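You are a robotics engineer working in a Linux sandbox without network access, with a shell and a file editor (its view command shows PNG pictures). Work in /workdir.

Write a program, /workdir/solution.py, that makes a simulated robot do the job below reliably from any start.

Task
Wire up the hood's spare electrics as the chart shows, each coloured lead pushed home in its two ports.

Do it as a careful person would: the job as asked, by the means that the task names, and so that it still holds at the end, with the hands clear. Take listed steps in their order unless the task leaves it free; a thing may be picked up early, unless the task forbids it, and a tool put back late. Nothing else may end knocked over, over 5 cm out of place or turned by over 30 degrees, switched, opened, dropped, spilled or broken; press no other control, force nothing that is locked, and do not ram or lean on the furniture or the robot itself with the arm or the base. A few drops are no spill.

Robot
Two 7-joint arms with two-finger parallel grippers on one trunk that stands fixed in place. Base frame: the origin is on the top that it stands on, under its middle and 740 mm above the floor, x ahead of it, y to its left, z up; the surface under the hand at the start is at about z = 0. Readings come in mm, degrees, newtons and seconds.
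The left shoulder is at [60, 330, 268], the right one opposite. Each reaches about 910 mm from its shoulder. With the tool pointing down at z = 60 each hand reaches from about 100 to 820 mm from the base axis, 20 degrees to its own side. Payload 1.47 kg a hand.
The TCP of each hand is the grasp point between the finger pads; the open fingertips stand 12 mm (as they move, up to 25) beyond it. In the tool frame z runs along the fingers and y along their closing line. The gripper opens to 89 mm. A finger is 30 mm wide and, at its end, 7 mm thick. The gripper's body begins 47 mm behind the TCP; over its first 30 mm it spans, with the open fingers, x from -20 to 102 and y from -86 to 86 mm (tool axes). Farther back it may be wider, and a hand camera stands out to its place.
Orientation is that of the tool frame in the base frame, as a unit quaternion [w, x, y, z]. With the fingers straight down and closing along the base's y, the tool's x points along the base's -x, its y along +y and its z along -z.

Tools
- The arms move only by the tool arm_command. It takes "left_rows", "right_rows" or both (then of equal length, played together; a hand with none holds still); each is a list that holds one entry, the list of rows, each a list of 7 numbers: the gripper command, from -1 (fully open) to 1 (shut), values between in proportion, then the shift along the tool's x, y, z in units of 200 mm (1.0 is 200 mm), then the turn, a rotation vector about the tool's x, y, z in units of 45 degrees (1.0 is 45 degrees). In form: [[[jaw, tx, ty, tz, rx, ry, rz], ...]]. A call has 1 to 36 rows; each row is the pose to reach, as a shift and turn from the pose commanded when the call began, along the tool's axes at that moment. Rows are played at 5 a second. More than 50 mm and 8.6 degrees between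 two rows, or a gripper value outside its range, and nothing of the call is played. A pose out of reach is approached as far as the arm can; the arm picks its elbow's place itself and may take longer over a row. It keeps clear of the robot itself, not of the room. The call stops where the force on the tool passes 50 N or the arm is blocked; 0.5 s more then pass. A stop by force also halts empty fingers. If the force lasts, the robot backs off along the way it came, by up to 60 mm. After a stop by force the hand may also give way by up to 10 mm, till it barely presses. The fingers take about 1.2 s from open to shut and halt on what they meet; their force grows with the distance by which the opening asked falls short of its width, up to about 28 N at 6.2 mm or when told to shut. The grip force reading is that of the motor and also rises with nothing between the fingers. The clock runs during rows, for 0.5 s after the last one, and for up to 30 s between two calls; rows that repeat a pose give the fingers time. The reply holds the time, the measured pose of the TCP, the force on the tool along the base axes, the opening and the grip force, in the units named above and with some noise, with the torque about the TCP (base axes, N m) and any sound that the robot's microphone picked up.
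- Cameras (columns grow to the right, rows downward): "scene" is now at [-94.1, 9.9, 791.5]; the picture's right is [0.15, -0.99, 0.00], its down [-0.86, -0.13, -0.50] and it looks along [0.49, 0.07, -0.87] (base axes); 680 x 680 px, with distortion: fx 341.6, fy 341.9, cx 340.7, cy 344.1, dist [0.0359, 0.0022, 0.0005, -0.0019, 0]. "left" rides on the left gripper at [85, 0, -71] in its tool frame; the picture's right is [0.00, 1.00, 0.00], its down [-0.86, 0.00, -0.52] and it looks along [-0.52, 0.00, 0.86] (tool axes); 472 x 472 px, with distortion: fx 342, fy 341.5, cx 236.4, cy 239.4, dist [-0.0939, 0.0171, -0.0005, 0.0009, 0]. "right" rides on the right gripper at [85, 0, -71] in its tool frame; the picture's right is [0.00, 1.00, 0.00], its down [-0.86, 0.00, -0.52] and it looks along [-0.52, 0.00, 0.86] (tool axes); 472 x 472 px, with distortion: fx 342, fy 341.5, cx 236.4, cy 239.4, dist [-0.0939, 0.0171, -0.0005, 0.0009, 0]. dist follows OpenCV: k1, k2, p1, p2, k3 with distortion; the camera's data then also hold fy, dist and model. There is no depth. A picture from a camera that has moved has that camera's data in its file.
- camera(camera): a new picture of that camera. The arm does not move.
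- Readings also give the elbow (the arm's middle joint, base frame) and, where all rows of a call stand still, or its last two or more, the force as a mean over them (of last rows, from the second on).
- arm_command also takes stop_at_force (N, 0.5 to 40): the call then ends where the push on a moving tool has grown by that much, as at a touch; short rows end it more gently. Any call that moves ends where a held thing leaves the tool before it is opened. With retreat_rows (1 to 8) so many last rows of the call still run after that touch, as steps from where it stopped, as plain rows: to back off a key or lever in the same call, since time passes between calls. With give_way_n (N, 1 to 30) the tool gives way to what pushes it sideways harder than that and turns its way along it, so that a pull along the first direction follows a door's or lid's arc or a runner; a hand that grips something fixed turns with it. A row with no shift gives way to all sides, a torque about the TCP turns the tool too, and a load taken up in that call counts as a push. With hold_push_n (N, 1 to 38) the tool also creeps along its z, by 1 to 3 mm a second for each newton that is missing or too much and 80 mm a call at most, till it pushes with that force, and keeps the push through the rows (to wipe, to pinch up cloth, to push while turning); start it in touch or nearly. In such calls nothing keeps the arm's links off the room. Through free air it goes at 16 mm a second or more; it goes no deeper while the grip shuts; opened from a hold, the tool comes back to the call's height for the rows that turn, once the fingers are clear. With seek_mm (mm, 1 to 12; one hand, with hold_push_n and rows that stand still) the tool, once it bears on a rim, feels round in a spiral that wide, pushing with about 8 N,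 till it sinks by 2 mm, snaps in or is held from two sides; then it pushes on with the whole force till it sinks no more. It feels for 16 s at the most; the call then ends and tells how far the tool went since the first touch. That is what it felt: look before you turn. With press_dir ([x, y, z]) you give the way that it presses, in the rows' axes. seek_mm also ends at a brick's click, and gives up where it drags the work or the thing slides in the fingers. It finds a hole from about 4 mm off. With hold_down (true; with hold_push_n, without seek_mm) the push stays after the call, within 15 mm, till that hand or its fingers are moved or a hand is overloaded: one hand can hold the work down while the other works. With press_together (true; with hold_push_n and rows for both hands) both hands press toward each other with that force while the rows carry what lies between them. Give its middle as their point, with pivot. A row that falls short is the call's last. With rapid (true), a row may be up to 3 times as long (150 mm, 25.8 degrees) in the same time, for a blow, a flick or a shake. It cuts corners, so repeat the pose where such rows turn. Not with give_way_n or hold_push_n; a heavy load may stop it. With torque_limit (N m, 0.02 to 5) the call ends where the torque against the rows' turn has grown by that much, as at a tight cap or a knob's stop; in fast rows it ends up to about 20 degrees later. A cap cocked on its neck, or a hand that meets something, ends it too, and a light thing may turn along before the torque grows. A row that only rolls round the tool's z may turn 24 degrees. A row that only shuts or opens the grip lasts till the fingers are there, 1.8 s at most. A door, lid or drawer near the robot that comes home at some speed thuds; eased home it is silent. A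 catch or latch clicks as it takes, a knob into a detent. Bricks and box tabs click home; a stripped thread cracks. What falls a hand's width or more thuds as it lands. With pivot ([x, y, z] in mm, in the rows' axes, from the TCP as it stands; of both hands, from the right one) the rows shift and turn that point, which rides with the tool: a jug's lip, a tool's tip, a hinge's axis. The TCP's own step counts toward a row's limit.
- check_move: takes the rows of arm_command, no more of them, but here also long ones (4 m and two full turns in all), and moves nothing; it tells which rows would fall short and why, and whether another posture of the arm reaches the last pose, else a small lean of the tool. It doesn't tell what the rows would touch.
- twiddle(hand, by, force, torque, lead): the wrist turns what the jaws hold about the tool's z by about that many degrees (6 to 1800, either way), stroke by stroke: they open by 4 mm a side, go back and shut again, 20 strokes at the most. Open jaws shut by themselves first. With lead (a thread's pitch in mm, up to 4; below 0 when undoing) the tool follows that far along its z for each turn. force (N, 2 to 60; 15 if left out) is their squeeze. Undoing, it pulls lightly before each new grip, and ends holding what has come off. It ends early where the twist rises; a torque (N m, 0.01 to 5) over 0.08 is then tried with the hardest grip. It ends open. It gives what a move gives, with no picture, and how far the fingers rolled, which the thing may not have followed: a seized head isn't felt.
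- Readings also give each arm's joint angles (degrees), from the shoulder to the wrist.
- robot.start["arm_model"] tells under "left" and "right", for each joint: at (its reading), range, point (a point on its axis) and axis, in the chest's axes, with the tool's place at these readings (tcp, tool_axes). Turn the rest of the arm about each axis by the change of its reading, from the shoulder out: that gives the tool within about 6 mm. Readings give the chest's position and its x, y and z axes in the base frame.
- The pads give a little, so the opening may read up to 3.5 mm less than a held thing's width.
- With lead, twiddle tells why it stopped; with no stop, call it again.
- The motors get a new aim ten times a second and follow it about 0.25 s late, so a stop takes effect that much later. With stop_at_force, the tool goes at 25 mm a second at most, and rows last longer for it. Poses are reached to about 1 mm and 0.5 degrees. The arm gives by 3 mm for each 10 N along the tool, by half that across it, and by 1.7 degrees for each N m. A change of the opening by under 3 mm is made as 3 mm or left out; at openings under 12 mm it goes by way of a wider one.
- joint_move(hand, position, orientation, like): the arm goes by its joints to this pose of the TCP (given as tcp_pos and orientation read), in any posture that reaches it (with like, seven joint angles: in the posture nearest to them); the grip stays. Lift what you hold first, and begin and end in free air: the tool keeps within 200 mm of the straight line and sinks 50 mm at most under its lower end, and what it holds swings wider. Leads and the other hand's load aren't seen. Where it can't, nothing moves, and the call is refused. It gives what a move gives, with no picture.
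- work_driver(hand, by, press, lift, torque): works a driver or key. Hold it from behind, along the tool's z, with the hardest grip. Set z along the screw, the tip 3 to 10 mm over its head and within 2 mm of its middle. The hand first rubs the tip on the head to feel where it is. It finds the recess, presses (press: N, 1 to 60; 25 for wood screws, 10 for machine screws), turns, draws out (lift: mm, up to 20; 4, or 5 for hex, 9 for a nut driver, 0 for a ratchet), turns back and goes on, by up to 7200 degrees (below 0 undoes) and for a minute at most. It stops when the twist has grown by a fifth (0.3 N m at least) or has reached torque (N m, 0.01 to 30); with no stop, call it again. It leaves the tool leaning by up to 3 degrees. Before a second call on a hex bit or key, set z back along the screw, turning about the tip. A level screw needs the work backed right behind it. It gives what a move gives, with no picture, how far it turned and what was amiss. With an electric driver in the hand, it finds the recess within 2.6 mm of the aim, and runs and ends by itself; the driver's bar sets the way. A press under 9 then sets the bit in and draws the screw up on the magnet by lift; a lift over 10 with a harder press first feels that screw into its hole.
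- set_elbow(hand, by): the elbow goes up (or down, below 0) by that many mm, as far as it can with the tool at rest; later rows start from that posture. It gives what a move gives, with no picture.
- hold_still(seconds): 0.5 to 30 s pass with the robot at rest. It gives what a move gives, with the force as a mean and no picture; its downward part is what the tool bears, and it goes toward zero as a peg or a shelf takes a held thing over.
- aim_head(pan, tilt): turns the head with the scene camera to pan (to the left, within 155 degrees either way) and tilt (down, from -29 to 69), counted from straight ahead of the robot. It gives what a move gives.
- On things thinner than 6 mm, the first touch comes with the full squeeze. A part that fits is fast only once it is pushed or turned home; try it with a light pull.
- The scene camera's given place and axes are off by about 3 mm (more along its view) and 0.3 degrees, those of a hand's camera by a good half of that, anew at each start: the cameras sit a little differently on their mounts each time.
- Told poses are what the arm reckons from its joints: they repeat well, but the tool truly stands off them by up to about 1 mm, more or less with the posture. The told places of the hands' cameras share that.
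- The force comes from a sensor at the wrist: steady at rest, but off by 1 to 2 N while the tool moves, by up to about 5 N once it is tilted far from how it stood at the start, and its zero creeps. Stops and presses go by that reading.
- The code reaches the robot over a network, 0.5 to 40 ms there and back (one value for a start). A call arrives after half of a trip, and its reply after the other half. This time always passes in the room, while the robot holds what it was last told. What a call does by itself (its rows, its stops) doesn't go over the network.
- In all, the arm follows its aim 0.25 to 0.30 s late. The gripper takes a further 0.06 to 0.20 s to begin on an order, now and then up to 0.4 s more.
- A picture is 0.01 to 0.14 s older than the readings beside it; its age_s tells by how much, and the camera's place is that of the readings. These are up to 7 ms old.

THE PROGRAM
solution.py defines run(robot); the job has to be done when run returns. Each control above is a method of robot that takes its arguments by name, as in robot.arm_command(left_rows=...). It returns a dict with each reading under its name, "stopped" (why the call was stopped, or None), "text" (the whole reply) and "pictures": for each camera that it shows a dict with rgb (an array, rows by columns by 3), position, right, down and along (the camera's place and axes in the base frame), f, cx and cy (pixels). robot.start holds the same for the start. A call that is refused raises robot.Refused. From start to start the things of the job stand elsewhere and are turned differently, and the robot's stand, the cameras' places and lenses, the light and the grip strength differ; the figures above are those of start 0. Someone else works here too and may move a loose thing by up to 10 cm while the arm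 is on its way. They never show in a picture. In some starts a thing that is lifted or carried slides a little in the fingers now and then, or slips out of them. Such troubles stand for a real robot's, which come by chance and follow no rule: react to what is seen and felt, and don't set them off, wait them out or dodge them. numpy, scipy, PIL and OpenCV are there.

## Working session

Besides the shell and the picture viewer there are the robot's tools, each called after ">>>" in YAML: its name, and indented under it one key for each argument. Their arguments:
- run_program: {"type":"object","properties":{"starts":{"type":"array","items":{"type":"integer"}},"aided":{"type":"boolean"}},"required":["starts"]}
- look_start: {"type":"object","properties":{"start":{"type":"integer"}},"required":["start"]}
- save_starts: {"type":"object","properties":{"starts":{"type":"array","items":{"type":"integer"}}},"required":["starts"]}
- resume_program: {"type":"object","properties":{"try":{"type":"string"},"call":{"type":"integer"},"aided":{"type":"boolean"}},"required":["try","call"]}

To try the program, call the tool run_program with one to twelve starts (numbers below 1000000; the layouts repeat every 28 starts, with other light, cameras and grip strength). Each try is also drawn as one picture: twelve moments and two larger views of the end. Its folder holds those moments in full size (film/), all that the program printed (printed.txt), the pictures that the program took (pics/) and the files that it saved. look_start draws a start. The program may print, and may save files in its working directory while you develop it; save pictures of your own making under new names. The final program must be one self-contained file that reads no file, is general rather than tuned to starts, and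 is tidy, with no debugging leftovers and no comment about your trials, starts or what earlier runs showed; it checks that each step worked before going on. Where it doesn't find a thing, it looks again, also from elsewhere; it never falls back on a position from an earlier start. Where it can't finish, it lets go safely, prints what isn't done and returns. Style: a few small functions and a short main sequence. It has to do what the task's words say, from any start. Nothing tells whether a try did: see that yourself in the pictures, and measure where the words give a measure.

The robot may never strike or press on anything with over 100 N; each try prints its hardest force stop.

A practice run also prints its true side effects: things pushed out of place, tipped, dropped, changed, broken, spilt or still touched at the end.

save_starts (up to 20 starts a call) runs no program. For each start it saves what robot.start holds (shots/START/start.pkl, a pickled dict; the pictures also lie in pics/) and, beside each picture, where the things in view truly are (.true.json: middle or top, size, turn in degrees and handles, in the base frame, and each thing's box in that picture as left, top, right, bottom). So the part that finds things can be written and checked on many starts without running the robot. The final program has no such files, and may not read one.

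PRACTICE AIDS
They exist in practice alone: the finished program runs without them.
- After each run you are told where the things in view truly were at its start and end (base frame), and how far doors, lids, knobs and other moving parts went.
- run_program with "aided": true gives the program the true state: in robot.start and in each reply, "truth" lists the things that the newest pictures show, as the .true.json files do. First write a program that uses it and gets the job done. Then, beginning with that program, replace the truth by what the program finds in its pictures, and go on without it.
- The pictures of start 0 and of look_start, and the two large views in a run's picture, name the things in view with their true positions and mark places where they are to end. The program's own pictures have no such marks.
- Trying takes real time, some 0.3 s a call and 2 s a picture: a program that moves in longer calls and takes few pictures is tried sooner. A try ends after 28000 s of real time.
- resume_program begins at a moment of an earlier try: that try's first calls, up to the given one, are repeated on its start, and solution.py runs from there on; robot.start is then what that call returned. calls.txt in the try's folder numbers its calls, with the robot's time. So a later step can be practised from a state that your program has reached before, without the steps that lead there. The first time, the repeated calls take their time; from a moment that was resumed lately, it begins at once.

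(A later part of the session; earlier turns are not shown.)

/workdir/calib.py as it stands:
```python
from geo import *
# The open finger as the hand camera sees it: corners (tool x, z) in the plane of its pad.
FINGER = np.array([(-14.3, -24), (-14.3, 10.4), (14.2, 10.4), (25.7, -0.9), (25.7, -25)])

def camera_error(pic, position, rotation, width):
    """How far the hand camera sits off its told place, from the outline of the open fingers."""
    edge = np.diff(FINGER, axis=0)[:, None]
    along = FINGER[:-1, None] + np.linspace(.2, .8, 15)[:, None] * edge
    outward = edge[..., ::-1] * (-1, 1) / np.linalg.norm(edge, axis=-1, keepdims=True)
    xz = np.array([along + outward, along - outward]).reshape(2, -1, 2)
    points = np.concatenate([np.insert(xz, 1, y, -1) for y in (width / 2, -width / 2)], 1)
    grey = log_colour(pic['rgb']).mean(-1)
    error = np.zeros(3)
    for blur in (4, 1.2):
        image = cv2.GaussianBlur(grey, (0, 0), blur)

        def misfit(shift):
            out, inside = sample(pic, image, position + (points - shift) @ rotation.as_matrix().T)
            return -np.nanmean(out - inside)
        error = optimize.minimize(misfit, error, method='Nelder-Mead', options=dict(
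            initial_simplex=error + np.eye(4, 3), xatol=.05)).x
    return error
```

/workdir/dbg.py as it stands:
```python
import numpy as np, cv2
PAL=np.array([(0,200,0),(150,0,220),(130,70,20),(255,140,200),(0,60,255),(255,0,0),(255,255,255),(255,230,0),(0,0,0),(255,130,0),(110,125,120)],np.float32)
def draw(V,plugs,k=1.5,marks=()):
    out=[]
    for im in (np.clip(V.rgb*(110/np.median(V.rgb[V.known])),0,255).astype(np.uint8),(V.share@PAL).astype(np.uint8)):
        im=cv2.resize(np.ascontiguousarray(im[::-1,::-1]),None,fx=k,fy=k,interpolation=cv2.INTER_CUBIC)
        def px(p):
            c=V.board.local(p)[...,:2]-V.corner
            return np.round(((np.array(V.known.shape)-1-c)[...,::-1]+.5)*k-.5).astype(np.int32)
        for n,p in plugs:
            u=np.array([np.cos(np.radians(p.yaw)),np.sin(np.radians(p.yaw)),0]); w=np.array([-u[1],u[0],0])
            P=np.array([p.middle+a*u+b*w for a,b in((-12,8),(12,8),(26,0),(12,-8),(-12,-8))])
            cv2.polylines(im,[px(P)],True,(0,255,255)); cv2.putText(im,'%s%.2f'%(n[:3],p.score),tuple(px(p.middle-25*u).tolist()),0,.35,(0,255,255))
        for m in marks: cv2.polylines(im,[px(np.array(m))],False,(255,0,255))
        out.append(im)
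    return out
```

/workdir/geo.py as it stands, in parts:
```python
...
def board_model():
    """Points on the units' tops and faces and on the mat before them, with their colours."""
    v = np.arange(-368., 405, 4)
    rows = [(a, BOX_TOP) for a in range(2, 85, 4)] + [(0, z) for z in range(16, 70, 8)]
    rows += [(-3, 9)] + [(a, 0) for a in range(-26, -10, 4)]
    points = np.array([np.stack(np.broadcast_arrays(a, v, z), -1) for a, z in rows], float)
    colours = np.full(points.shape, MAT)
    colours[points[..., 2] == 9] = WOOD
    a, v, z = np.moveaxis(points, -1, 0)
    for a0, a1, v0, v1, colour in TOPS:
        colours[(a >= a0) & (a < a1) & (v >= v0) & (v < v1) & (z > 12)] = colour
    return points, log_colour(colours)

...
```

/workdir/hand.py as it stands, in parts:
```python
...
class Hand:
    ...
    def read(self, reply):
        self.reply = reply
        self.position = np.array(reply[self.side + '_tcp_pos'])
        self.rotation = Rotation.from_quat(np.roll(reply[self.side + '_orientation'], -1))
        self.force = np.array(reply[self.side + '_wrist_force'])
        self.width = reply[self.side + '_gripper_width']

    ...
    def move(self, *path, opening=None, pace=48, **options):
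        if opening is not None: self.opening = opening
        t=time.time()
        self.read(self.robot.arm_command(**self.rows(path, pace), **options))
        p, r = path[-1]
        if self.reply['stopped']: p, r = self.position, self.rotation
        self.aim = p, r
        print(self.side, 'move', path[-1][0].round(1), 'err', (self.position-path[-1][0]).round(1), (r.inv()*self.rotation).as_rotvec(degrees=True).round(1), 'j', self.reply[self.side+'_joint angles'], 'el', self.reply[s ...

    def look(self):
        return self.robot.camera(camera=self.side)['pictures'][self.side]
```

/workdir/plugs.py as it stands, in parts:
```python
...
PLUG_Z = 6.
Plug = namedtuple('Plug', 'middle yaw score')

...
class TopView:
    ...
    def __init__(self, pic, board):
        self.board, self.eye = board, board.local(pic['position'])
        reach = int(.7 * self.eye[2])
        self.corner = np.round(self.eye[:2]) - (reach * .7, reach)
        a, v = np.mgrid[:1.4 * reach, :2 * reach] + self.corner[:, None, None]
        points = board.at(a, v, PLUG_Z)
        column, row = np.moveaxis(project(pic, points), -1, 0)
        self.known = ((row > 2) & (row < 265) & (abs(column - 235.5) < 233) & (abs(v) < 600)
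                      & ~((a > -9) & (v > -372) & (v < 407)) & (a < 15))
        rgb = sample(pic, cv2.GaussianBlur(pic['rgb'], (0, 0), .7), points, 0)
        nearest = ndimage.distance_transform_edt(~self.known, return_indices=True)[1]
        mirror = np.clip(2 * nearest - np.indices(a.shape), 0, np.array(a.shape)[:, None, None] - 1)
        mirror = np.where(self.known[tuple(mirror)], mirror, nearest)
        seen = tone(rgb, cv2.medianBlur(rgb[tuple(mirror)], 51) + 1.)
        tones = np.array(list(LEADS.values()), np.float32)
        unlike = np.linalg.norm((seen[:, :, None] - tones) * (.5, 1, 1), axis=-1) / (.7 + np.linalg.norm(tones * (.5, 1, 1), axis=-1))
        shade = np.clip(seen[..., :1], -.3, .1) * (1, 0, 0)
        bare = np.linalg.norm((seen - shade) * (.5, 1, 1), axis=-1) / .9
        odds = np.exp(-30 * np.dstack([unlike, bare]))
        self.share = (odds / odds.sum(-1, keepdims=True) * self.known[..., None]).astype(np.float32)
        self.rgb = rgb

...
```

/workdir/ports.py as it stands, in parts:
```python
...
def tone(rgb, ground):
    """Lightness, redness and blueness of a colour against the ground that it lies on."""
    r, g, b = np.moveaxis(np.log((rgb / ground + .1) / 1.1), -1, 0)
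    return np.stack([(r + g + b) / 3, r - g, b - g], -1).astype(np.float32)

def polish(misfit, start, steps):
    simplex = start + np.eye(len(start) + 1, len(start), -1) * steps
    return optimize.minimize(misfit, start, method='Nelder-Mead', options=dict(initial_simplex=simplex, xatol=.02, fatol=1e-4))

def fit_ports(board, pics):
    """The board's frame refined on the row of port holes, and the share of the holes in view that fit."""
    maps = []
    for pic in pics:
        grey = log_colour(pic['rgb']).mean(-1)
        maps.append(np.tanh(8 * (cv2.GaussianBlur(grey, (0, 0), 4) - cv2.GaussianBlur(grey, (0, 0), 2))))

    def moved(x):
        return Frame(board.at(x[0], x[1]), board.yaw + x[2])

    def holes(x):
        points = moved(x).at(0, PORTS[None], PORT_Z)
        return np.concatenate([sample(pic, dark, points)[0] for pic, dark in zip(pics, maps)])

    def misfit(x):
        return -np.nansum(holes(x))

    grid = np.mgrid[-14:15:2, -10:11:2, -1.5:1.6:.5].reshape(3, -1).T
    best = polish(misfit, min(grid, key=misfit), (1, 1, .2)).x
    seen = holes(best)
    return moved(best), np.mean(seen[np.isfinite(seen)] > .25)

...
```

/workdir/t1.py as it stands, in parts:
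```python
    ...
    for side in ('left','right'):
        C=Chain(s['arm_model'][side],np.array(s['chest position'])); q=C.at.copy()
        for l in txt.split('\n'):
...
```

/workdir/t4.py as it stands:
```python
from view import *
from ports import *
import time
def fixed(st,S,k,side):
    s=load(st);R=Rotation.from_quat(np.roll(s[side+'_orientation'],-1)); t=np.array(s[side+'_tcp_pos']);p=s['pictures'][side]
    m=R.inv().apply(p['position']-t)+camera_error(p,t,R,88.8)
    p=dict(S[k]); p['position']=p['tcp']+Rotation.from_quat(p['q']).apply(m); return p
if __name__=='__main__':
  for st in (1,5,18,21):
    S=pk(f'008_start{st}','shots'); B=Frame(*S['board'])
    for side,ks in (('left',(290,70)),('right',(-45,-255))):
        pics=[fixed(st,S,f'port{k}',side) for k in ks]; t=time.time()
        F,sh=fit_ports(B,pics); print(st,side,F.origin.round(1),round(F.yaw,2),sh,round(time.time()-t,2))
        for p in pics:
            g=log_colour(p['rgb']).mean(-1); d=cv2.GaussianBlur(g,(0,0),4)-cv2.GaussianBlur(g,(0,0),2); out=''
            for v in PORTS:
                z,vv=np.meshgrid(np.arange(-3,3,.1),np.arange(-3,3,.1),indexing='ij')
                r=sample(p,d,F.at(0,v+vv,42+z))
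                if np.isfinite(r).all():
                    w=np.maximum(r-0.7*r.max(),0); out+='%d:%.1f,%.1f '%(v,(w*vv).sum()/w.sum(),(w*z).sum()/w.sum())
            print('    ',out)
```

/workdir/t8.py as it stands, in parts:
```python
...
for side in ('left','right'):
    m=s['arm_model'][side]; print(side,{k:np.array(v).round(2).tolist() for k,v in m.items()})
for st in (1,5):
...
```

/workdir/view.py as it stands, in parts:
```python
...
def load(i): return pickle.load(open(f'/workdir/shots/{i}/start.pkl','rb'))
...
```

```bash
cd /workdir && sed -i "s/print(side,{k:np.array(v).round(2).tolist() for k,v in m.items()})/print(side,m)/" t8.py && python t8.py
```

```text
left {'at': [63.0, -40.31, -24.47, 122.44, -15.66, 95.08, -137.67], 'range': [[-175.0, 175.0], [-116.0, 118.0], [-175.0, 175.0], [-3.0, 181.0], [-175.0, 175.0], [-95.0, 178.0], [-175.0, 175.0]], 'point': [[60.0, 330.0, 0.0], [60.0, 330.0, 0.0], [-26.0, 498.9, 223.5], [9.9, 476.3, 254.4], [270.8, 265.8, 358.9], [270.8, 265.8, 358.9], [326.9, 214.6, 261.8]], 'axis': [[0.0, 0.0, -1.0], [0.891, 0.4539, 0.0], [0.2936, -0.5764, -0.7626], [0.6677, 0.6946, -0.2679], [-0.7349, 0.6725, -0.0879], [0.675, 0.7378, 0.0009], [-0.0002, -0.0011, 1.0]], 'slides': [False, False, False, False, False, False, False], 'tcp': [326.9, 214.7, 112.0], 'tool_axes': [[-1.0, 0.0023, -0.0002], [0.0023, 1.0, 0.0011], [0.0002, 0.0011, -1.0]]}
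right {'at': [47.3, -14.85, -9.03, 106.99, -2.32, 87.67, -141.34], 'range': [[-175.0, 175.0], [-116.0, 118.0], [-175.0, 175.0], [-3.0, 181.0], [-175.0, 175.0], [-95.0, 178.0], [-175.0, 175.0]], 'point': [[60.0, -330.0, 0.0], [60.0, -330.0, 0.0], [9.1, -385.2, 283.2], [49.1, -353.9, 296.5], [320.7, -140.6, 360.1], [320.7, -140.6, 360.1], [380.1, -93.2, 263.1]], 'axis': [[0.0, 0.0, 1.0], [-0.735, 0.6781, 0.0], [-0.1738, -0.1884, 0.9666], [-0.623, 0.7812, 0.0402], [0.7802, 0.6242, -0.0404], [-0.6247, 0.7808, -0.0002], [0.0003, 0.0, -1.0]], 'slides': [False, False, False, False, False, False, False], 'tcp': [380.2, -93.1, 113.3], 'tool_axes': [[-1.0, 0.0, -0.0003], [0.0, 1.0, 0.0], [0.0003, 0.0, -1.0]]}
[ 85.1  -0.4 -70.9] [ 85.26  -0.51 -70.77]
[ 85.1  -0.4 -70.9] [ 85.16  -0.3  -70.85]
[ 84.6   0.7 -70.9] [ 84.66   0.55 -71.17]
[ 85.44   0.34 -70.73] [ 85.5    0.08 -70.8 ]
[ 85.44   0.34 -70.73] [ 85.24   0.49 -71.01]
[ 84.6    0.03 -70.7 ] [ 84.55  -0.48 -70.73]
5 230 pink 0.48 in [213. 132. 143.] L [45. 43. 38.] R [ 96.  97. 101.] far [ 79.  90. 103.]
5 230 black 0.68 in [41. 47. 43.] L [ 31.  59. 104.] R [157. 165. 145.] far [175. 185. 161.]
5 80 pink 0.75 in [254. 176. 189.] L [74. 79. 72.] R [132. 136. 120.] far [103. 119. 133.]
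5 80 black 0.51 in [46. 54. 56.] L [159. 167. 147.] R [ 57. 102. 172.] far [153. 162. 142.]
5 80 red 0.90 in [160.  40.  35.] L [48. 40. 35.] R [182. 170. 151.] far [180. 186. 165.]
5 -80 black 0.52 in [46. 42. 38.] L [206. 166.  51.] R [118. 119. 113.] far [136. 142. 135.]
5 -80 yellow 0.89 in [209. 162.  34.] L [65. 57. 35.] R [117. 114.  90.] far [108. 118. 112.]
5 -80 red 0.84 in [224.  48.  40.] L [64. 63. 59.] R [159. 157. 138.] far [183. 184. 163.]
5 -230 white 0.44 in [255. 253. 247.] L [82. 83. 76.] R [151. 151. 130.] far [181. 182. 159.]
5 -230 black 0.52 in [59. 55. 53.] L [119. 121. 108.] R [175. 140.  45.] far [188. 190. 169.]
5 -230 yellow 0.85 in [246. 192.  34.] L [79. 80. 67.] R [80. 85. 77.] far [ 96. 104.  97.]
18 230 pink 0.81 in [156.  98. 115.] L [34. 30. 26.] R [84. 95. 92.] far [78. 87. 83.]
18 230 black 0.47 in [38. 36. 32.] L [79. 87. 83.] R [112.  65.  75.] far [128. 111. 117.]
18 -230 white 0.80 in [181. 177. 175.] L [78. 86. 80.] R [70. 76. 74.] far [ 90. 101.  95.]
18 -230 black 0.55 in [35. 34. 33.] L [66. 72. 69.] R [57. 63. 58.] far [87. 96. 90.]
18 -230 yellow 0.80 in [182. 151.  48.] L [58. 63. 56.] R [81. 89. 83.] far [100. 109. 102.]
21 -380 black 0.83 in [26. 26. 28.] L [53. 56. 53.] R [43. 47. 46.] far [65. 72. 68.]
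```

```bash
cd /workdir && mkdir -p old && mv geo.py calib.py ports.py kin.py hand.py plugs.py t?.py lib0.py X.npy old/ && cp view.py dbg.py old/ && cat > core.py <<'E'
"""Wires the hood's units as their chart shows. Lengths are in mm, angles in degrees, forces in N."""
from collections import namedtuple

import cv2
import numpy as np
from numpy.linalg import norm
from scipy import optimize
from scipy.spatial.transform import Rotation

# The board of units, measured ahead of its face and left of the switch unit's middle.
PORTS = np.r_[360, 330, 300, 235, 205, 135:-136:-30, -205:-326:-30].astype(float)
PORT_Z, BOX_TOP, BENCH = 42., 72., 600.
MAT, WOOD = (100, 117, 108), (115, 88, 55)
TOPS = [(0, 85, -350, 385, (70, 62, 52)), (0, 85, 275, 385, (190, 190, 188)),
        (48, 73, 331, 372, (165, 38, 35)), (0, 85, 179, 261, (175, 172, 138)),
        (0, 85, -160, 160, (115, 118, 130)), (42, 79, -99, 100, (180, 180, 175)),
        (0, 85, -350, -180, (48, 50, 54))]

# Each lead's colour as the chart prints it, and its tone (see tone) against the mat.
INKS = dict(green=(70, 130, 80), purple=(100, 60, 150), brown=(115, 85, 65), pink=(235, 150, 185),
            blue=(50, 90, 175), red=(195, 45, 50), white=(235, 235, 235), yellow=(235, 205, 60),
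            black=(45, 45, 48), orange=(230, 125, 55))
TONES = dict(green=(-.18, -.39, -.37), purple=(-.12, .4, .59), brown=(-.36, .36, -.21), pink=(.25, .49, .17),
             blue=(-.17, -.27, .48), red=(-.31, 1., .02), white=(.56, .12, .04), yellow=(.02, .26, -.98),
             black=(-.88, .07, .02), orange=(-.18, .61, -.62))
PLUG_RADIUS, PLUG_HALF, CORD = 6., 12., 3.2

# The hand: the open finger's outline (tool x, z), its working opening and the TCP's working heights.
FINGER = np.array([(-14.3, -24), (-14.3, 10.4), (14.2, 10.4), (25.7, -.9), (25.7, -25)])
OPENING, GRIP_BACK = 22., 7.
GRIP_Z, CARRY_Z, CLEAR_Z, EYE_Z = 26., 90., 170., 270.
UP = np.array([0., 0., 1.])

Plug = namedtuple('Plug', 'middle yaw score')


class Stuck(Exception):
    """A step that could not be done."""


# ---------------------------------------------------------------- geometry

def heading(yaw):
    return np.array([np.cos(np.radians(yaw)), np.sin(np.radians(yaw)), 0.])


def bearing(vector):
    return np.degrees(np.arctan2(vector[1], vector[0]))


def wrap(angle):
    return (angle + 180) % 360 - 180


class Frame:
    """Level axes on the bench: ahead along yaw, left and up."""

    def __init__(self, origin, yaw):
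        self.origin, self.yaw = np.array([origin[0], origin[1], 0.]), yaw
        self.axes = np.array([heading(yaw), heading(yaw + 90), UP])

    def at(self, ahead, left=0., up=0.):
        return self.origin + np.stack(np.broadcast_arrays(ahead, left, up), -1) @ self.axes

    def local(self, point):
        return (point - self.origin) @ self.axes.T

    def pose(self, ahead, left, up, pitch=0.):
        """The tool there, fingers down and pitched forward, its camera behind it."""
        return self.at(ahead, left, up), Rotation.from_euler('ZY', [self.yaw, 180 - pitch], degrees=True)


def steps_along(start, path, pace):
    """The poses of a path, cut into steps that the arm takes in one row each."""
    steps = []
    for (p, r), (goal, facing) in zip([start, *path], path):
        turn = (r.inv() * facing).as_rotvec()
        count = int(max(norm(goal - p) / pace, np.degrees(norm(turn)) / 8.4)) + 1
        steps += [(p + k * (goal - p), r * Rotation.from_rotvec(k * turn)) for k in np.arange(1, count + 1) / count]
    return steps


def polish(misfit, start, steps):
    simplex = start + np.eye(len(start) + 1, len(start), -1) * steps
    return optimize.minimize(misfit, start, method='Nelder-Mead',
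                             options=dict(initial_simplex=simplex, xatol=.05, fatol=1e-4))


# ---------------------------------------------------------------- pictures

def camera_axes(pic):
    return np.array([pic['right'], pic['down'], pic['along']])


def project(pic, points):
    x, y, z = np.moveaxis((points - pic['position']) @ camera_axes(pic).T, -1, 0)
    z = np.maximum(z, .4 * np.hypot(x, y) + 1e-6)
    x, y = x / z, y / z
    k1, k2, p1, p2, k3 = pic['dist']
    r2 = x * x + y * y
    gain = 1 + r2 * (k1 + r2 * (k2 + r2 * k3))
    return np.stack([pic['cx'] + pic['f'] * (x * gain + 2 * p1 * x * y + p2 * (r2 + 2 * x * x)),
                     pic['cy'] + pic['fy'] * (y * gain + 2 * p2 * x * y + p1 * (r2 + 2 * y * y))], -1)


def sample(pic, image, points, outside=np.nan):
    """What an image taken like pic shows at a grid of points in the room."""
    pixels = project(pic, points).astype(np.float32)
    return cv2.remap(image, pixels[..., 0], pixels[..., 1], cv2.INTER_LINEAR, borderValue=(outside,) * 4)


def soften(image, width):
    return cv2.GaussianBlur(image, (0, 0), width)


def log_colour(rgb):
    return np.log(np.asarray(rgb, np.float32) + 12)


def tone(rgb, ground):
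    """Lightness, redness and blueness of a colour against the ground that it lies on."""
    r, g, b = np.moveaxis(np.log((rgb / ground + .1) / 1.1), -1, 0)
    return np.stack([(r + g + b) / 3, r - g, b - g], -1).astype(np.float32)


def camera_error(pic, position, rotation, width):
    """How far a hand camera sits off its told place, in its own axes, from the open fingers' outline."""
    edge = np.diff(FINGER, axis=0)[:, None]
    along = FINGER[:-1, None] + np.linspace(.2, .8, 15)[:, None] * edge
    outward = edge[..., ::-1] * (-1, 1) / norm(edge, axis=-1, keepdims=True)
    xz = np.array([along + outward, along - outward]).reshape(2, -1, 2)
    points = np.concatenate([np.insert(xz, 1, y, -1) for y in (width / 2, -width / 2)], 1)
    points = position + points @ rotation.as_matrix().T

    def misfit(error):
        outside, inside = sample(pic, grey, points - error @ camera_axes(pic))
        return np.nanmean(inside - outside)

    error = np.zeros(3)
    for blur in (4, 1.2):
        grey = soften(log_colour(pic['rgb']).mean(-1), blur)
        error = polish(misfit, error, 1).x
    return error


# ---------------------------------------------------------------- the board and its chart

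def board_model():
    """Points on the units' tops and faces and on the mat before them, with their colours."""
    rows = [(a, BOX_TOP) for a in range(2, 85, 4)] + [(0, z) for z in range(16, 70, 8)]
    rows += [(-3, 9)] + [(a, 0) for a in range(-26, -10, 4)]
    ahead, left, up = points = np.array([np.broadcast_arrays(a, np.arange(-368., 405, 4), z)
                                         for a, z in rows]).swapaxes(0, 1)
    colours = np.where(up[..., None] == 9, WOOD, MAT)
    for near, far, rightmost, leftmost, colour in TOPS:
        colours[(ahead >= near) & (ahead < far) & (left >= rightmost) & (left < leftmost) & (up > 12)] = colour
    return points, log_colour(colours)


def match_board(pic):
    """The board's frame in a picture of the head camera, and how well the board matches there."""
    def detail(image):
        image = image + 2 * (image - image.mean(-1, keepdims=True))
        return image - cv2.blur(image, (41, 41))

    def rough(yaw):
        turned = Frame((0, 0), yaw)
        view = detail(sample(pic, image, turned.at(ahead, left, BOX_TOP), 4.5))
        match = cv2.matchTemplate(view, model[points[2, :, 0] == BOX_TOP], cv2.TM_CCOEFF_NORMED)
        _, score, _, (j, i) = cv2.minMaxLoc(match)
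        return score, *turned.at(ahead[i, j] - points[0, 0, 0], left[i, j] - points[1, 0, 0])[:2], yaw

    def misfit(x):
        view = detail(sample(pic, image, Frame(x, x[2]).at(*points), 4.5))
        return -np.corrcoef(view.ravel(), model.ravel())[0, 1]

    points, colours = board_model()
    model, image = detail(colours), log_colour(pic['rgb'])
    ahead, left = np.mgrid[100:800:4., -800:800:4.]
    fit = polish(misfit, np.array(max(map(rough, np.arange(-90, 90, 3.)))[1:]), (12, 8, 2))
    return Frame(fit.x, fit.x[2]), -fit.fun


def match_ports(board, pics):
    """The board's frame refined on the row of port holes, and the share of the holes in view that fit."""
    def moved(x):
        return Frame(board.at(x[0], x[1]), board.yaw + x[2])

    def holes(x):
        points = moved(x).at(0, PORTS[None], PORT_Z)
        return np.concatenate([sample(pic, dark, points)[0] for pic, dark in zip(pics, spots)])

    def misfit(x):
        return -np.nansum(holes(x))

    greys = [log_colour(pic['rgb']).mean(-1) for pic in pics]
    spots = [np.tanh(8 * (soften(grey, 4) - soften(grey, 2))) for grey in greys]
    best = polish(misfit, min(np.mgrid[-14:15:2, -10:11:2, -1.5:1.6:.5].reshape(3, -1).T, key=misfit), (1, 1, .2)).x
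    seen = holes(best)
    return moved(best), np.mean(seen[np.isfinite(seen)] > .25)


def match_chart(pic, board):
    """Each colour's two ports, from the coloured dots under the chart's port names; None if unclear."""
    def reading(row, first, scale):
        cost = unlike[row, np.round(first + scale * (PORTS[0] - PORTS)).astype(int)]
        colours = optimize.linear_sum_assignment(cost.repeat(2, 1))[1] // 2
        return cost[np.arange(len(PORTS)), colours].mean(), colours, cost.argmin(1)

    height, left = np.mgrid[30:-50:-1., 290:-290:-1.]
    view = sample(pic, pic['rgb'], board.at(218 + .342 * height, left, 275 + .94 * height), 0)
    paper = cv2.morphologyEx(cv2.blur(view, (3, 3)), cv2.MORPH_CLOSE, np.ones((41, 41))) + 1.
    ink = tone(cv2.blur(view, (3, 7)), paper)
    unlike = norm((ink[:, :, None] - tone(np.array(list(INKS.values())), 235.)) * (.7, 1, 1), axis=-1)
    _, colours, likeliest = min((reading(row, first, scale) for row in range(10, 70, 3) for first in range(30, 190)
                                 for scale in np.linspace(.525, .545, 5)), key=lambda r: r[0])
    if np.sum(colours != likeliest) <= 1:
        return {name: list(PORTS[colours == k]) for k, name in enumerate(INKS)}


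# ---------------------------------------------------------------- the leads on the mat

def mat_colour(rgb, known):
    """The bare mat's colour at every place of a view, under the light that falls there."""
    hue = tone(rgb, np.median(rgb[known], 0) + 1.)[..., 1:]
    plain = cv2.erode(np.float32(known & (norm(hue, axis=-1) < .25)), np.ones((3, 3)))[..., None]
    filled = soften(rgb * plain, 12) / (soften(plain, 12)[..., None] + 1e-9)
    return cv2.medianBlur(np.where(plain > 0, rgb, filled).astype(np.uint8), 41) + 1.


def lead_shares(rgb, mat):
    """For every pixel, how likely it shows each lead and not the mat."""
    tones = np.array(list(TONES.values()))
    ratios = 1.1 * np.exp(tones @ np.linalg.inv([[1 / 3, 1, 0], [1 / 3, -1, -1], [1 / 3, 0, 1]])) - .1
    expected = np.float32(mat[:, :, None] * ratios)
    expected = tone(expected / np.maximum(expected.max(-1, keepdims=True) / 255, 1), mat[:, :, None])
    seen, weights = tone(rgb, mat), np.float32((.5, 1, 1))
    unlike = norm((seen[:, :, None] - expected) * weights, axis=-1) / (.7 + norm(expected * weights, axis=-1))
    bare = norm((seen - np.clip(seen[..., :1], -.3, .1) * (1, 0, 0)) * weights, axis=-1) / .9
    odds = np.exp(-30 * np.dstack([unlike, bare]))
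    return np.float32(odds / odds.sum(-1, keepdims=True))[..., :-1]


class TopView:
    """A hand camera's picture laid flat at a height, a pixel to the millimetre, and sorted by colour."""

    def __init__(self, pic, board, height=PLUG_RADIUS):
        self.board, self.eye = board, board.local(pic['position'])
        half = np.round(np.array([.42, .7]) * (self.eye[2] - height))
        self.corner = np.round(self.eye[:2]) - half
        ahead, left = np.mgrid[:2 * half[0], :2 * half[1]] + self.corner[:, None, None]
        points = board.at(ahead, left, height)
        column, row = np.moveaxis(project(pic, points), -1, 0)
        self.known = ((abs(row - 132) < 130) & (abs(column - 235.5) < 233) & (abs(left) < BENCH)
                      & ((ahead < -8) | (abs(left - 17) > 390)))
        self.rgb = sample(pic, soften(pic['rgb'], .7), points, 0)
        shares = lead_shares(self.rgb, mat_colour(self.rgb, self.known)) * self.known[..., None]
        self.leads = dict(zip(TONES, np.moveaxis(shares, -1, 0).copy()))
        self.things = shares.sum(-1) - self.leads['black']
        shaded = cv2.dilate(np.float32(cv2.blur(self.things, (9, 9)) > .8), np.ones((25, 25)))
        self.leads['black'] *= 1 - .6 * shaded

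    def at(self, image, points, outside=0.):
        cells = np.float32(self.board.local(points)[..., :2] - self.corner)
        return cv2.remap(image, cells[..., 1], cells[..., 0], cv2.INTER_LINEAR, borderValue=outside)

    def shows(self, points):
        return self.at(np.float32(self.known), points).min() > .5

    def plugs(self, colour):
        """The plugs of a colour that are wholly in view, the clearest first."""
        def misfit(x):
            return -np.sum(weight * self.at(image, Frame(x, x[2]).at(along, across)))

        along, across = np.mgrid[-34:18., -10:11.]
        beyond = abs(across) - np.interp(along, [-24, -23, -13, -12, 12, 13], [1.6, 2.6, 4.3, 6, 6, -9])
        weight = (beyond <= 0) / np.sum(beyond <= 0) - (beyond > 1) / np.sum(beyond > 1)
        image, found = soften(self.leads[colour], .8), []
        blobs = cv2.blur(image, (9, 9)) - cv2.blur(image, (31, 31))
        for _ in range(6):
            _, strength, _, cell = cv2.minMaxLoc(blobs)
            if strength < .3:
                break
            spot = self.board.at(*(self.corner + cell[::-1]))
            guesses = (np.r_[(spot + shift * heading(yaw))[:2], yaw]
                       for yaw in range(0, 360, 10) for shift in range(-12, 13, 4))
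            fit = polish(misfit, min(guesses, key=misfit), (2, 2, 5))
            plug = Plug(np.r_[fit.x[:2], 0], wrap(fit.x[2]), -fit.fun)
            cv2.circle(blobs, cell, 12, 0, -1)
            if (plug.score > .45 and self.shows(Frame(*plug[:2]).at(along, across)[4:-2, 5:-5])
                    and all(norm(plug.middle - other.middle) > 9 for other in found)):
                found.append(plug)
        return sorted(found, key=lambda plug: -plug.score)

    def cord(self, colour, plug):
        """Frames along a plug's cord, 5 mm apart and facing the plug, as far as it can be followed."""
        image, turns = soften(self.leads[colour], 1), np.arange(-24, 25, 4.)
        frames = [Frame(plug.middle - 24 * heading(plug.yaw), plug.yaw)]
        while len(frames) < 30:
            fan = np.array([Frame(frames[-1].origin, frames[-1].yaw + turn).at(np.arange(-3, -20, -2.))
                            for turn in turns])
            support = self.at(image, fan).mean(1) - .002 * abs(turns)
            if support.max() < .12:
                break
            yaw = frames[-1].yaw + turns[support.argmax()]
            frames.append(Frame(frames[-1].origin - 5 * heading(yaw), yaw))
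        return frames

    def crowding(self, colour, grip, radius):
        """The area of cords and plugs in the way of the fingers round a thing of this colour and radius."""
        along, across = np.mgrid[-17:18., -20:21.]
        points = grip.at(along, across)
        others = self.at(self.things, points, .1) + self.at(self.leads['black'], points) * (abs(across) < radius - 1)
        own = self.at(self.leads[colour], points) * (abs(across) < (radius - 1 if colour == 'black' else radius + 3))
        return np.sum(np.maximum(others - own - .2, 0))


# ---------------------------------------------------------------- the arms

class Linkage:
    """An arm's kinematics, to try out a path before the arm takes it."""

    def __init__(self, model, chest):
        self.rest, (self.low, self.high) = np.radians(model['at']), np.radians(model['range']).T
        self.points, self.tcp = np.add(model['point'], chest), np.add(model['tcp'], chest)
        self.axes = model['axis'] / norm(model['axis'], axis=1, keepdims=True)
        self.tool = np.transpose(model['tool_axes'])

    def forward(self, angles):
        """The tool's place and axes, and each joint's place and axis."""
        turned, shift, joints = np.eye(3), np.zeros(3), []
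        turns = Rotation.from_rotvec(self.axes * (angles - self.rest)[:, None]).as_matrix()
        for point, axis, turn in zip(self.points, self.axes, turns):
            joints.append((turned @ point + shift, turned @ axis))
            shift, turned = shift + turned @ (point - turn @ point), turned @ turn
        return turned @ self.tcp + shift, turned @ self.tool, *np.swapaxes(joints, 0, 1)

    def follow(self, angles, steps):
        """Joint angles and joint places at each step, with the least joint motion; None if out of reach."""
        postures = []
        for goal, facing in steps:
            for _ in range(12):
                tcp, tool, places, axes = self.forward(angles)
                error = np.r_[goal - tcp, 300 * Rotation.from_matrix(facing.as_matrix() @ tool.T).as_rotvec()]
                if norm(error) < 1:
                    break
                jacobian, free = np.vstack([np.cross(axes, tcp - places).T, 300 * axes.T]), np.ones(7)
                for _ in range(2):
                    moving = jacobian * free
                    change = moving.T @ np.linalg.solve(moving @ moving.T + 30 * np.eye(6), error)
                    free *= (angles + change > self.low) & (angles + change < self.high)
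                angles = np.clip(angles + change, self.low, self.high)
            else:
                return None
            postures.append((angles, places))
        return postures


class Hand:
    """One arm with its gripper and camera, working at a board."""

    def __init__(self, robot, side, board):
        self.robot, self.side, self.board, self.opening = robot, side, board, OPENING
        self.sign = 1 if side == 'left' else -1
        self.linkage = Linkage(robot.start['arm_model'][side], robot.start['chest position'])
        self.read(robot.start)
        pic = robot.start['pictures'][side]
        self.camera_error = camera_error(pic, *self.pose, self.width)
        self.mount = self.pose[1].inv().apply(pic['position'] - self.pose[0])

    def read(self, reply):
        def reading(name):
            return np.array(reply[f'{self.side}_{name}'])
        self.pose = reading('tcp_pos'), Rotation.from_quat(np.roll(reading('orientation'), -1))
        self.angles, self.width = np.radians(reading('joint angles')), reading('gripper_width')
        self.text, self.stopped = reply['text'], reply['stopped']

    def move(self, *path, opening=None, pace=45, **options):
        """Go straight from pose to pose; tells whether the last one was reached."""
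        self.opening = self.opening if opening is None else opening
        path = path or [self.pose]
        steps = steps_along(self.pose, path, pace)
        origin, back = self.pose[0], self.pose[1].inv()
        while steps:
            rows = [[1 - self.opening / 44.7, *back.apply(p - origin) / 200, *(back * r).as_rotvec(degrees=True) / 45]
                    for p, r in steps[:36]]
            self.read(self.robot.arm_command(**{self.side + '_rows': [np.array(rows).tolist()]}, **options))
            if self.stopped or norm(self.pose[0] - steps[len(rows) - 1][0]) > 8:
                return False
            origin, back, steps = steps[len(rows) - 1][0], steps[len(rows) - 1][1].inv(), steps[36:]
        return True

    def rise(self):
        self.move((np.r_[self.pose[0][:2], max(self.pose[0][2], CLEAR_Z)], self.pose[1]))

    def strain(self, angles, start, path):
        """How awkward a path is from a posture: above 1, the arm comes too near the wall or the robot."""
        postures = self.linkage.follow(angles, steps_along(start, path, 60))
        if postures is None:
            return np.inf
        angles, places = map(np.array, zip(*postures))
        forearm = np.linspace(places[:, 3], places[:, 6], 9)
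        posts = np.array([(0, 0), self.linkage.points[0, :2] * (1, -1)])
        gaps = (self.board.local(forearm)[..., 1].min() + BENCH - 110,
                norm(forearm[..., None, :2] - posts, axis=-1).min() - 110)
        return max(1 - min(gaps) / 60, np.degrees(abs(angles[:, 2]).max()) / 100)

    def posture_for(self, *path):
        """The least awkward posture in which to begin a path, with its strain."""
        choices = [(np.inf, None)]
        for swivel, roll in np.mgrid[-30:31:30, -120:121:240].reshape(2, -1).T:
            azimuth = -self.sign * bearing(path[0][0] - self.linkage.points[0])
            seed = np.radians([azimuth - swivel, -15, swivel, 75, 0, 90, roll])
            tcp, tool, *_ = self.linkage.forward(seed)
            postures = self.linkage.follow(seed, steps_along((tcp, Rotation.from_matrix(tool)), path[:1], 100))
            if postures:
                angles = postures[-1][0]
                choices.append((self.strain(angles, path[0], path) + .02 * abs(angles - self.angles).max(), angles))
        return min(choices, key=lambda choice: choice[0])

    def travel(self, *path):
        """Go through free air to a path's first pose, in a posture that suits the whole path."""
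        if self.strain(self.angles, self.pose, path) < .5:
            return self.move(path[0])
        strain, angles = self.posture_for(*path)
        if strain > 1:
            return False
        try:
            self.read(self.robot.joint_move(hand=self.side, position=path[0][0].tolist(),
                                            orientation=np.roll(path[0][1].as_quat(), 1).tolist(),
                                            like=np.degrees(angles).tolist()))
        except self.robot.Refused:
            return False
        return not self.stopped

    def park(self):
        self.rise()
        self.travel(Frame(self.board.origin, self.board.yaw + 20 * self.sign).pose(*Frame(self.board.origin, self.board.yaw + 20 * self.sign).local(self.board.at(-180, 440 * self.sign, 300))))

    def picture(self, pose):
        if not self.travel(pose):
            raise Stuck('a viewpoint is out of reach')
        pic = dict(self.robot.camera(camera=self.side)['pictures'][self.side])
        pic['position'] = pic['position'] + self.camera_error @ camera_axes(pic)
        return pic

    def look_down(self, ahead, left, height=PLUG_RADIUS):
        """The view from straight above a place before the board."""
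        eye, rotation = self.board.pose(ahead, left, EYE_Z, -15)
        return TopView(self.picture((eye - rotation.apply(self.mount), rotation)), self.board, height)

    def fits(self, grip):
        """Whether the hand, down on the mat at a grip, keeps clear of the units and the wall."""
        ahead, left, _ = self.board.local(grip.at(*np.array([(18, 18, -30, -30, -105, -105), (45, -45, 60, -60, 45, -45)]))).T
        return np.all(((ahead < -4) | (abs(left - 17) > 440)) & (left > -BENCH))

    def grasp(self, grip, thickness):
        """Come down on a grip and shut; unless just one thing of this thickness is held, let go and rise."""
        if self.move(grip.pose(0, 0, GRIP_Z + 18)) and self.move(grip.pose(0, 0, GRIP_Z), pace=3, stop_at_force=5):
            self.move(opening=0)
            if self.holds(thickness):
                return True
        self.let_go()
        return False

    def holds(self, thickness):
        return abs(self.width - thickness) < 1.2

    def let_go(self):
        self.move(opening=OPENING)
        self.rise()


# ---------------------------------------------------------------- the job

def find_board(robot):
    pic = robot.start['pictures']['scene']
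    for pan, tilt in ((0, 55), (30, 55), (-30, 55), (None, None)):
        board, score = match_board(pic)
        if score > .4:
            return board
        if pan is None:
            raise Stuck('the board of units was not found')
        robot.aim_head(pan=pan, tilt=tilt)
        pic = robot.camera(camera='scene')['pictures']['scene']


def read_chart(hand):
    for ahead, left in ((-90, 0), (-70, 50 * hand.sign), (-120, -30 * hand.sign)):
        chart = match_chart(hand.picture(hand.board.pose(ahead, left, 380, 42)), hand.board)
        if chart:
            return chart
    raise Stuck('the chart could not be read')


def measure_ports(hand):
    """Correct the hand's frame of the board on the ports of its side, as its own camera sees them."""
    for shift in (0, -20, 20):
        places = (70, 290) if hand.sign > 0 else (-45, -255)
        pics = [hand.picture(hand.board.pose(-75, left + shift, 125, 25)) for left in places]
        board, share = match_ports(hand.board, pics)
        if share > .6:
            hand.board = board
            return
    raise Stuck('the ports were not found')


def loose_plugs(view, colour, filled):
    """The plugs of a colour in a view, but for those that sit in the filled ports."""
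    def in_port(plug):
        lifted = view.board.local(plug.middle)
        lifted += (view.eye - lifted) * (PORT_Z - PLUG_RADIUS) / (view.eye[2] - PLUG_RADIUS)
        return any(lifted[0] > -45 and abs(lifted[1] - port) < 10 for port in filled)
    return [plug for plug in view.plugs(colour) if not in_port(plug)][:2 - len(filled)]


class Job:
    def __init__(self, robot):
        board = find_board(robot)
        self.hands = [Hand(robot, side, board) for side in ('left', 'right')]
        self.busy, self.chart, self.filled, self.sightings = None, {}, {c: [] for c in TONES}, {c: [] for c in TONES}

    def call(self, hand):
        """Give the bench to one hand."""
        if hand is not self.busy:
            self.hands[hand.sign > 0].park()
            self.busy = hand
        return hand

    def look(self, hand, ahead, left):
        """Look down on a place, and note the loose plugs there."""
        view = self.call(hand).look_down(ahead, left)
        for colour, earlier in self.sightings.items():
            now = loose_plugs(view, colour, self.filled[colour]) if len(self.filled[colour]) < 2 else []
            self.sightings[colour] = now + [p for p in earlier if not view.shows(Frame(*p[:2]).at(*np.mgrid[-36:37:36, -36:37:36]))
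                                            and all(norm(p.middle - q.middle) > 15 for q in now)]
        return view

    def find(self, hand, colour, ports):
        """A view from above a loose plug of this colour, and that plug."""
        def way(plug):
            return min(norm(hand.board.at(-20, port) - plug.middle) for port in ports)

        places = [(ahead, hand.sign * left) for ahead in (-100, -250) for left in (100, 370, -150)]
        for _ in range(12):
            if self.sightings[colour]:
                plug = min(self.sightings[colour], key=way)
                self.sightings[colour] = [p for p in self.sightings[colour] if p is not plug]
                view = self.look(hand, *hand.board.local(plug.middle - 25 * heading(plug.yaw))[:2])
            elif places:
                view = self.look(hand, *places.pop(0))
            else:
                break
            near = [p for p in loose_plugs(view, colour, self.filled[colour])
                    if norm(hand.board.local(p.middle)[:2] - view.eye[:2]) < 65]
            if near:
                return view, min(near, key=lambda p: way(p) + 10 * view.crowding(colour, grip_on(p), PLUG_RADIUS))
        raise Stuck(f'no loose {colour} plug was found')

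    def plug_in(self, colour):
        """Push one loose plug of this colour home in one of its empty ports."""
        ports = [port for port in self.chart[colour] if port not in self.filled[colour]]
        hand, fumbled = self.hands[int(np.mean(ports) < 0)], False
        for _ in range(8):
            view, plug = self.find(hand, colour, ports)
            grip = grip_on(plug)
            port = min(ports, key=lambda port: abs(hand.board.local(plug.middle)[1] - port))
            route = route_to_port(hand.board, grip, port)
            if (fumbled or view.crowding(colour, grip, PLUG_RADIUS) > 15 or not hand.fits(grip)
                    or not hand.travel(grip.pose(0, 0, CLEAR_Z), grip.pose(0, 0, GRIP_Z), *route)):
                self.sightings[colour].insert(0, pull_free(hand, view, colour, plug))
                fumbled = False
            elif not hand.grasp(grip, 2 * PLUG_RADIUS):
                fumbled = True
            elif hand.move(*route, pace=25) and hand.holds(2 * PLUG_RADIUS) and push_home(hand, port):
                hand.let_go()
                self.filled[colour].append(port)
                self.sightings[colour] = [p for p in self.sightings[colour] if norm(p.middle - plug.middle) > 9]
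                return
            else:
                lay_back(hand, grip)
        raise Stuck(f'a {colour} plug would not go in')


def grip_on(plug):
    return Frame(plug.middle - GRIP_BACK * heading(plug.yaw), plug.yaw)


def port_pose(board, port, gap):
    """The tool, holding a plug with its shoulder a gap short of a port."""
    return board.pose(-gap - PLUG_HALF - GRIP_BACK, port, PORT_Z + GRIP_Z - PLUG_RADIUS)


def route_to_port(board, grip, port):
    return grip.pose(-8, 0, CARRY_Z), board.pose(-55, port, CARRY_Z), port_pose(board, port, 26), port_pose(board, port, 19)


def push_home(hand, port):
    """Push the held plug into a port; tells whether it snapped in."""
    hand.move(port_pose(hand.board, port, -5), pace=1.5, stop_at_force=18)
    if 'snap' not in hand.text and hand.holds(2 * PLUG_RADIUS):
        hand.move(hold_push_n=22, seek_mm=5, press_dir=[-1, 0, 0])
    return 'snap' in hand.text


def lay_back(hand, grip):
    """Put the held plug down where it was taken from, so that it can be taken afresh."""
    ahead, left, _ = hand.board.local(hand.pose[0])
    back = hand.pose[0] + hand.board.axes[0] * min(-50 - ahead, 0)
    if hand.holds(2 * PLUG_RADIUS):
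        hand.move((back, hand.pose[1]), pace=8)
        hand.move((np.r_[back[:2], CARRY_Z], hand.pose[1]), grip.pose(0, 0, CARRY_Z), grip.pose(0, 0, GRIP_Z + 18), pace=25)
        hand.move(grip.pose(0, 0, GRIP_Z + 1), pace=3, stop_at_force=5)
    hand.let_go()


def pull_free(hand, view, colour, plug):
    """Draw a plug by its cord to a clear place, facing the board; tells where it should then lie."""
    def clutter(place):
        ahead, left, _ = board.local(place.origin)
        return (sum(view.crowding(colour, Frame(place.at(a, v), board.yaw), 0) for a, v in ((8, 6), (-8, -6)))
                + .2 * norm(place.origin - plug.middle) + 2 * max(ahead - here[0] + 50, 0) * (here[0] > -230) + 5 * max(abs(left) - 450, 0))

    board = hand.board
    here = board.local(plug.middle)
    place = min((Frame(board.at(np.clip(here[0] + a, -280, -70), here[1] + v), board.yaw)
                 for a in range(-110, 41, 15) for v in range(-90, 91, 15)), key=clutter)
    cord = view.cord(colour, plug)[3:]
    for k in sorted(range(len(cord)), key=lambda k: view.crowding(colour, cord[k], CORD / 2) + k)[:8]:
        length = 39 + 5 * k
        for grip in (cord[k], Frame(cord[k].origin, cord[k].yaw + 180)):
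            turn = np.clip(wrap(board.yaw - cord[k].yaw), -90, 90)
            end = Frame(place.at(-length), grip.yaw + turn)
            out = Frame(cord[k].at(-25), grip.yaw)
            route = out.pose(0, 0, GRIP_Z + 12), end.pose(0, 0, GRIP_Z + 20), end.pose(0, 0, GRIP_Z + 6)
            if hand.fits(grip) and hand.fits(end) and hand.travel(grip.pose(0, 0, CLEAR_Z), grip.pose(0, 0, GRIP_Z), *route):
                if not hand.grasp(grip, CORD):
                    return plug
                hand.move(*route, pace=5, stop_at_force=6)
                hand.let_go()
                return Plug(place.origin, board.yaw, 0)
    return plug


def run(robot):
    job = Job(robot)
    job.chart = read_chart(job.call(job.hands[0]))
    for hand in job.hands:
        measure_ports(job.call(hand))
        for left in (380, 110):
            job.look(hand, -100, hand.sign * left)
        mine = [c for c in job.chart if np.mean(job.chart[c]) * hand.sign > 0]
        for colour in sorted(mine, key=lambda c: -max([hand.board.local(p.middle)[0] for p in job.sightings[c]] + [-999])):
            try:
                while len(job.filled[colour]) < 2:
                    job.plug_in(colour)
            except Stuck as trouble:
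                print(trouble)
        for left in (270, 80):
            hand.look_down(-40, hand.sign * left, PORT_Z)
    job.busy.park()
    print({c: len(p) for c, p in job.filled.items() if len(p) < 2})
E
cat > dev.py <<'E'


# ================================================================ development logging (not in the final file)
import pickle as _pickle, time as _time, traceback as _tb, re as _re
_LOG, _N, _T0, _ROBOT = [None], [0, 0], _time.time(), [None]
def _log(*a):
    if _LOG[0] is None: _LOG[0] = open('log.txt', 'w')
    print(*a, file=_LOG[0], flush=True)
def _s(x, B=None):
    B = B or _B[0]
    if isinstance(x, Plug): return 'Plug(%.0f,%.0f y%.0f s%.2f)' % (*B.local(x.middle)[:2], wrap(x.yaw - B.yaw), x.score)
    if isinstance(x, Frame): return 'F(%.0f,%.0f y%.0f)' % (*B.local(x.origin)[:2], wrap(x.yaw - B.yaw))
    if isinstance(x, TopView): return 'view%d' % x.number
    if isinstance(x, Hand): return x.side
    if isinstance(x, Job): return ''
    if isinstance(x, (tuple, list)): return '(' + ' '.join(map(_s, x)) + ')'
    if isinstance(x, (float, np.floating)): return '%.2f' % x
    if isinstance(x, Rotation): return 'y%.0f' % wrap(bearing(-x.as_matrix()[:, 0]) - B.yaw)
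    if isinstance(x, np.ndarray): return str((B.local(x) if x.shape == (3,) else x).round(1).tolist())
    if isinstance(x, dict) and 'rgb' in x: return 'pic'
    return str(x)
_B = [Frame((0, 0), 0)]
class _Robot:
    def __init__(s, r): s._r = r; s.start = r.start; s.Refused = r.Refused
    def __getattr__(s, name):
        def call(**k):
            _N[0] += 1
            try: r = getattr(s._r, name)(**k)
            except s.Refused as e:
                _log('   #%d %s REFUSED %s' % (_N[0], name, e)); raise
            side = k.get('hand') or ('left' if 'left_rows' in k else 'right' if 'right_rows' in k else None)
            if side and side + '_tcp_pos' in r:
                extra = [l for l in r['text'].split('\n') if not l.startswith(('left_', 'right_', 'chest', 'head', 'clock'))]
                R = Rotation.from_quat(np.roll(r[side + '_orientation'], -1))
                _log('   #%d t%.0f %s %s%s %s %s w%.1f F%s j%s el%.0f %s' % (_N[0], r['clock'], side[0].upper(), name[:5], len(k[side + '_rows'][0]) if side + '_rows' in k else '', _s(np.array(r[side + '_tcp_pos'])), _s(R), r[side + '_gripper_width'],
                     np.round(_B[0].axes @ r[side + '_wrist_force']).astype(int).tolist(), np.round(np.array(r[side + '_joint angles'])[[2, 6]]).astype(int).tolist(), _B[0].local(np.array(r[side + '_elbow']))[1], ' | '.join(extra)))
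            return r
        return call
def _trace(owner, name, quiet=False):
    f = owner[name] if isinstance(owner, dict) else getattr(owner, name)
    def g(*a, **k):
        if not quiet: _log('>', name, *map(_s, a))
        try: r = f(*a, **k)
        except Stuck as e:
            _log('<', name, 'STUCK', e); raise
        _log('<', name, *(map(_s, a) if quiet else ()), '=', _s(r))
        return r
    if isinstance(owner, dict): owner[name] = g
    else: setattr(owner, name, g)
_tv = TopView.__init__
def _tv2(self, pic, board, *a):
    _N[1] += 1; self.number = _N[1]
    _pickle.dump((dict(pic, rgb=cv2.imencode('.png', pic['rgb'])[1]), board.origin, board.yaw, a), open('view%03d.pkl' % _N[1], 'wb'))
    _tv(self, pic, board, *a)
TopView.__init__ = _tv2
_fb = find_board
def find_board(robot):
    b = _fb(robot); _log('board', b.origin.round(1), round(b.yaw, 2)); _B[0] = b; return b
_mp = match_ports
def match_ports(board, pics):
    b, s = _mp(board, pics); _log('ports', b.origin.round(1), round(b.yaw, 2), s); _B[0] = b; return b, s
for _n in ('pull_free', 'lay_back'): _trace(globals(), _n)
for _n in ('push_home', 'read_chart'): _trace(globals(), _n, True)
for _n in ('plug_in',): _trace(Job, _n)
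for _n in ('find',): _trace(Job, _n, True)
for _n in ('grasp',): _trace(Hand, _n, True)
_pf = Hand.posture_for
def _pf2(self, *path):
    r = _pf(self, *path); _log('  posture now %.2f best %.2f' % (self.strain(self.angles, self.pose, path), r[0])); return r
Hand.posture_for = _pf2
_run = run
def run(robot):
    try: _run(_Robot(robot))
    except Exception:
        _log(_tb.format_exc()); print(_tb.format_exc()[-600:])
    _log('real %.0f s' % (_time.time() - _T0))
E
cat > build.sh <<'E'
cat /workdir/core.py /workdir/dev.py > /workdir/solution.py
E
sh build.sh
python - <<'E'
from core import *
from view import *
import time
class R: pass
for st in (0,1,5,18,8):
    r=R(); r.start=load(st)
    if st==0: print([k for k in r.start if k not in('pictures',)])
    B=find_board(r)
    print(st,B.origin.round(),round(B.yaw,1))
    for side in ('left','right'):
        h=Hand(r,side,B); t=time.time(); o=''
        for v in (30,230,450):
            for yaw in (-90,-45,0,45,90):
                g=Frame(B.at(-110,h.sign*v),B.yaw+h.sign*yaw)
                s,q=h.posture_for(g.pose(0,0,CLEAR_Z),g.pose(0,0,GRIP_Z),*route_to_port(B,g,h.sign*(15 if v>100 else 325)))
                o+=' %.2f%s'%(s,'' if q is None else '+-'[int(q[6]<0)])
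            o+=' |'
        print(side,h.camera_error.round(1),o,round((time.time()-t)/15,2))
E
```

```text
['stopped', 'text', 'clock', 'left_tcp_pos', 'left_orientation', 'left_wrist_force', 'left_ft_torque', 'left_gripper_width', 'left_finger_force', 'left_joint angles', 'left_elbow', 'right_tcp_pos', 'right_orientation', 'right_wrist_force', 'right_ft_torque', 'right_gripper_width', 'right_finger_force', 'right_joint angles', 'right_elbow', 'chest position', 'chest axes', 'head pan, tilt', 'arm_model']
0 [462.  12.   0.] 0.3
left [-0.7 -1.5  0.5]  0.69+ 1.29- 0.69- 0.72- 0.71- | 2.07+ 0.90- 0.11- 0.13- 0.21- | 2.11+ 2.13+ 0.92- 0.28- 0.33- | 0.05
right [-1.2  1.   0.7]  0.90+ 1.27- 0.68- 0.66- 0.62- | 2.26+ 1.54- 0.10- 0.13- 0.22- | 2.24+ 2.27+ 0.89- 0.36- 0.35- | 0.05
1 [420. -36.   0.] 0.2
left [-1.5 -1.1  3.7]  0.57+ 0.25- 0.30- 0.27- 0.25- | inf 0.64- 0.09- 0.13- 0.19- | inf inf 0.57- 0.29- 0.31- | 0.05
right [-0.5  0.3  1. ]  0.20+ 1.11- 0.44- 0.45- 0.46- | 1.83+ 1.71- 0.13- 0.12- 0.18- | 1.66+ 1.70+ 0.90- 0.36- 0.36- | 0.05
5 [468. -40.   0.] 0.4
left [-2.6 -1.2  0.9]  0.97- 0.74- 0.25- 0.19- 0.15- | inf 0.96- 0.08- 0.13- 0.21- | inf inf 0.77- 0.26- 0.30- | 0.05
right [ 0.8  1.1 -2.6]  0.25+ 0.24+ 0.94- 0.94- 0.96- | 1.54+ 1.51- 0.12- 0.12- 0.20- | 1.60+ 1.55+ 1.00- 0.36- 0.35- | 0.05
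18 [ 465. -191.    0.] 0.7
left [-1.4  1.6 -4. ]  1.00+ 0.22- 0.12- 0.07- 0.16- | inf inf 0.04- 0.14- 0.18- | inf inf 0.13- 0.21- 0.23- | 0.05
right [-0.7 -0.6  0.5]  0.23+ 0.18+ 0.88+ 1.07- 1.07- | 1.01+ 0.99+ 0.95- 0.19- 0.21- | 1.00+ 0.98+ 0.99+ 1.27+ 0.43- | 0.05
8 [390. -11.   0.] 45.0
left [ 0.  -1.  -2.4]  inf 1.14- 1.15- 1.16- inf | 0.13- 0.19- 0.20- 0.23- 0.15+ | inf inf inf inf inf | 0.05
right [-0.7 -0.7  3.4]  0.32+ 0.24+ 0.23+ 1.14- 0.97- | 0.78+ 0.91+ 0.91+ 1.22- 0.85- | 0.73+ 0.69+ 0.71+ 0.60+ 0.85- | 0.05
```

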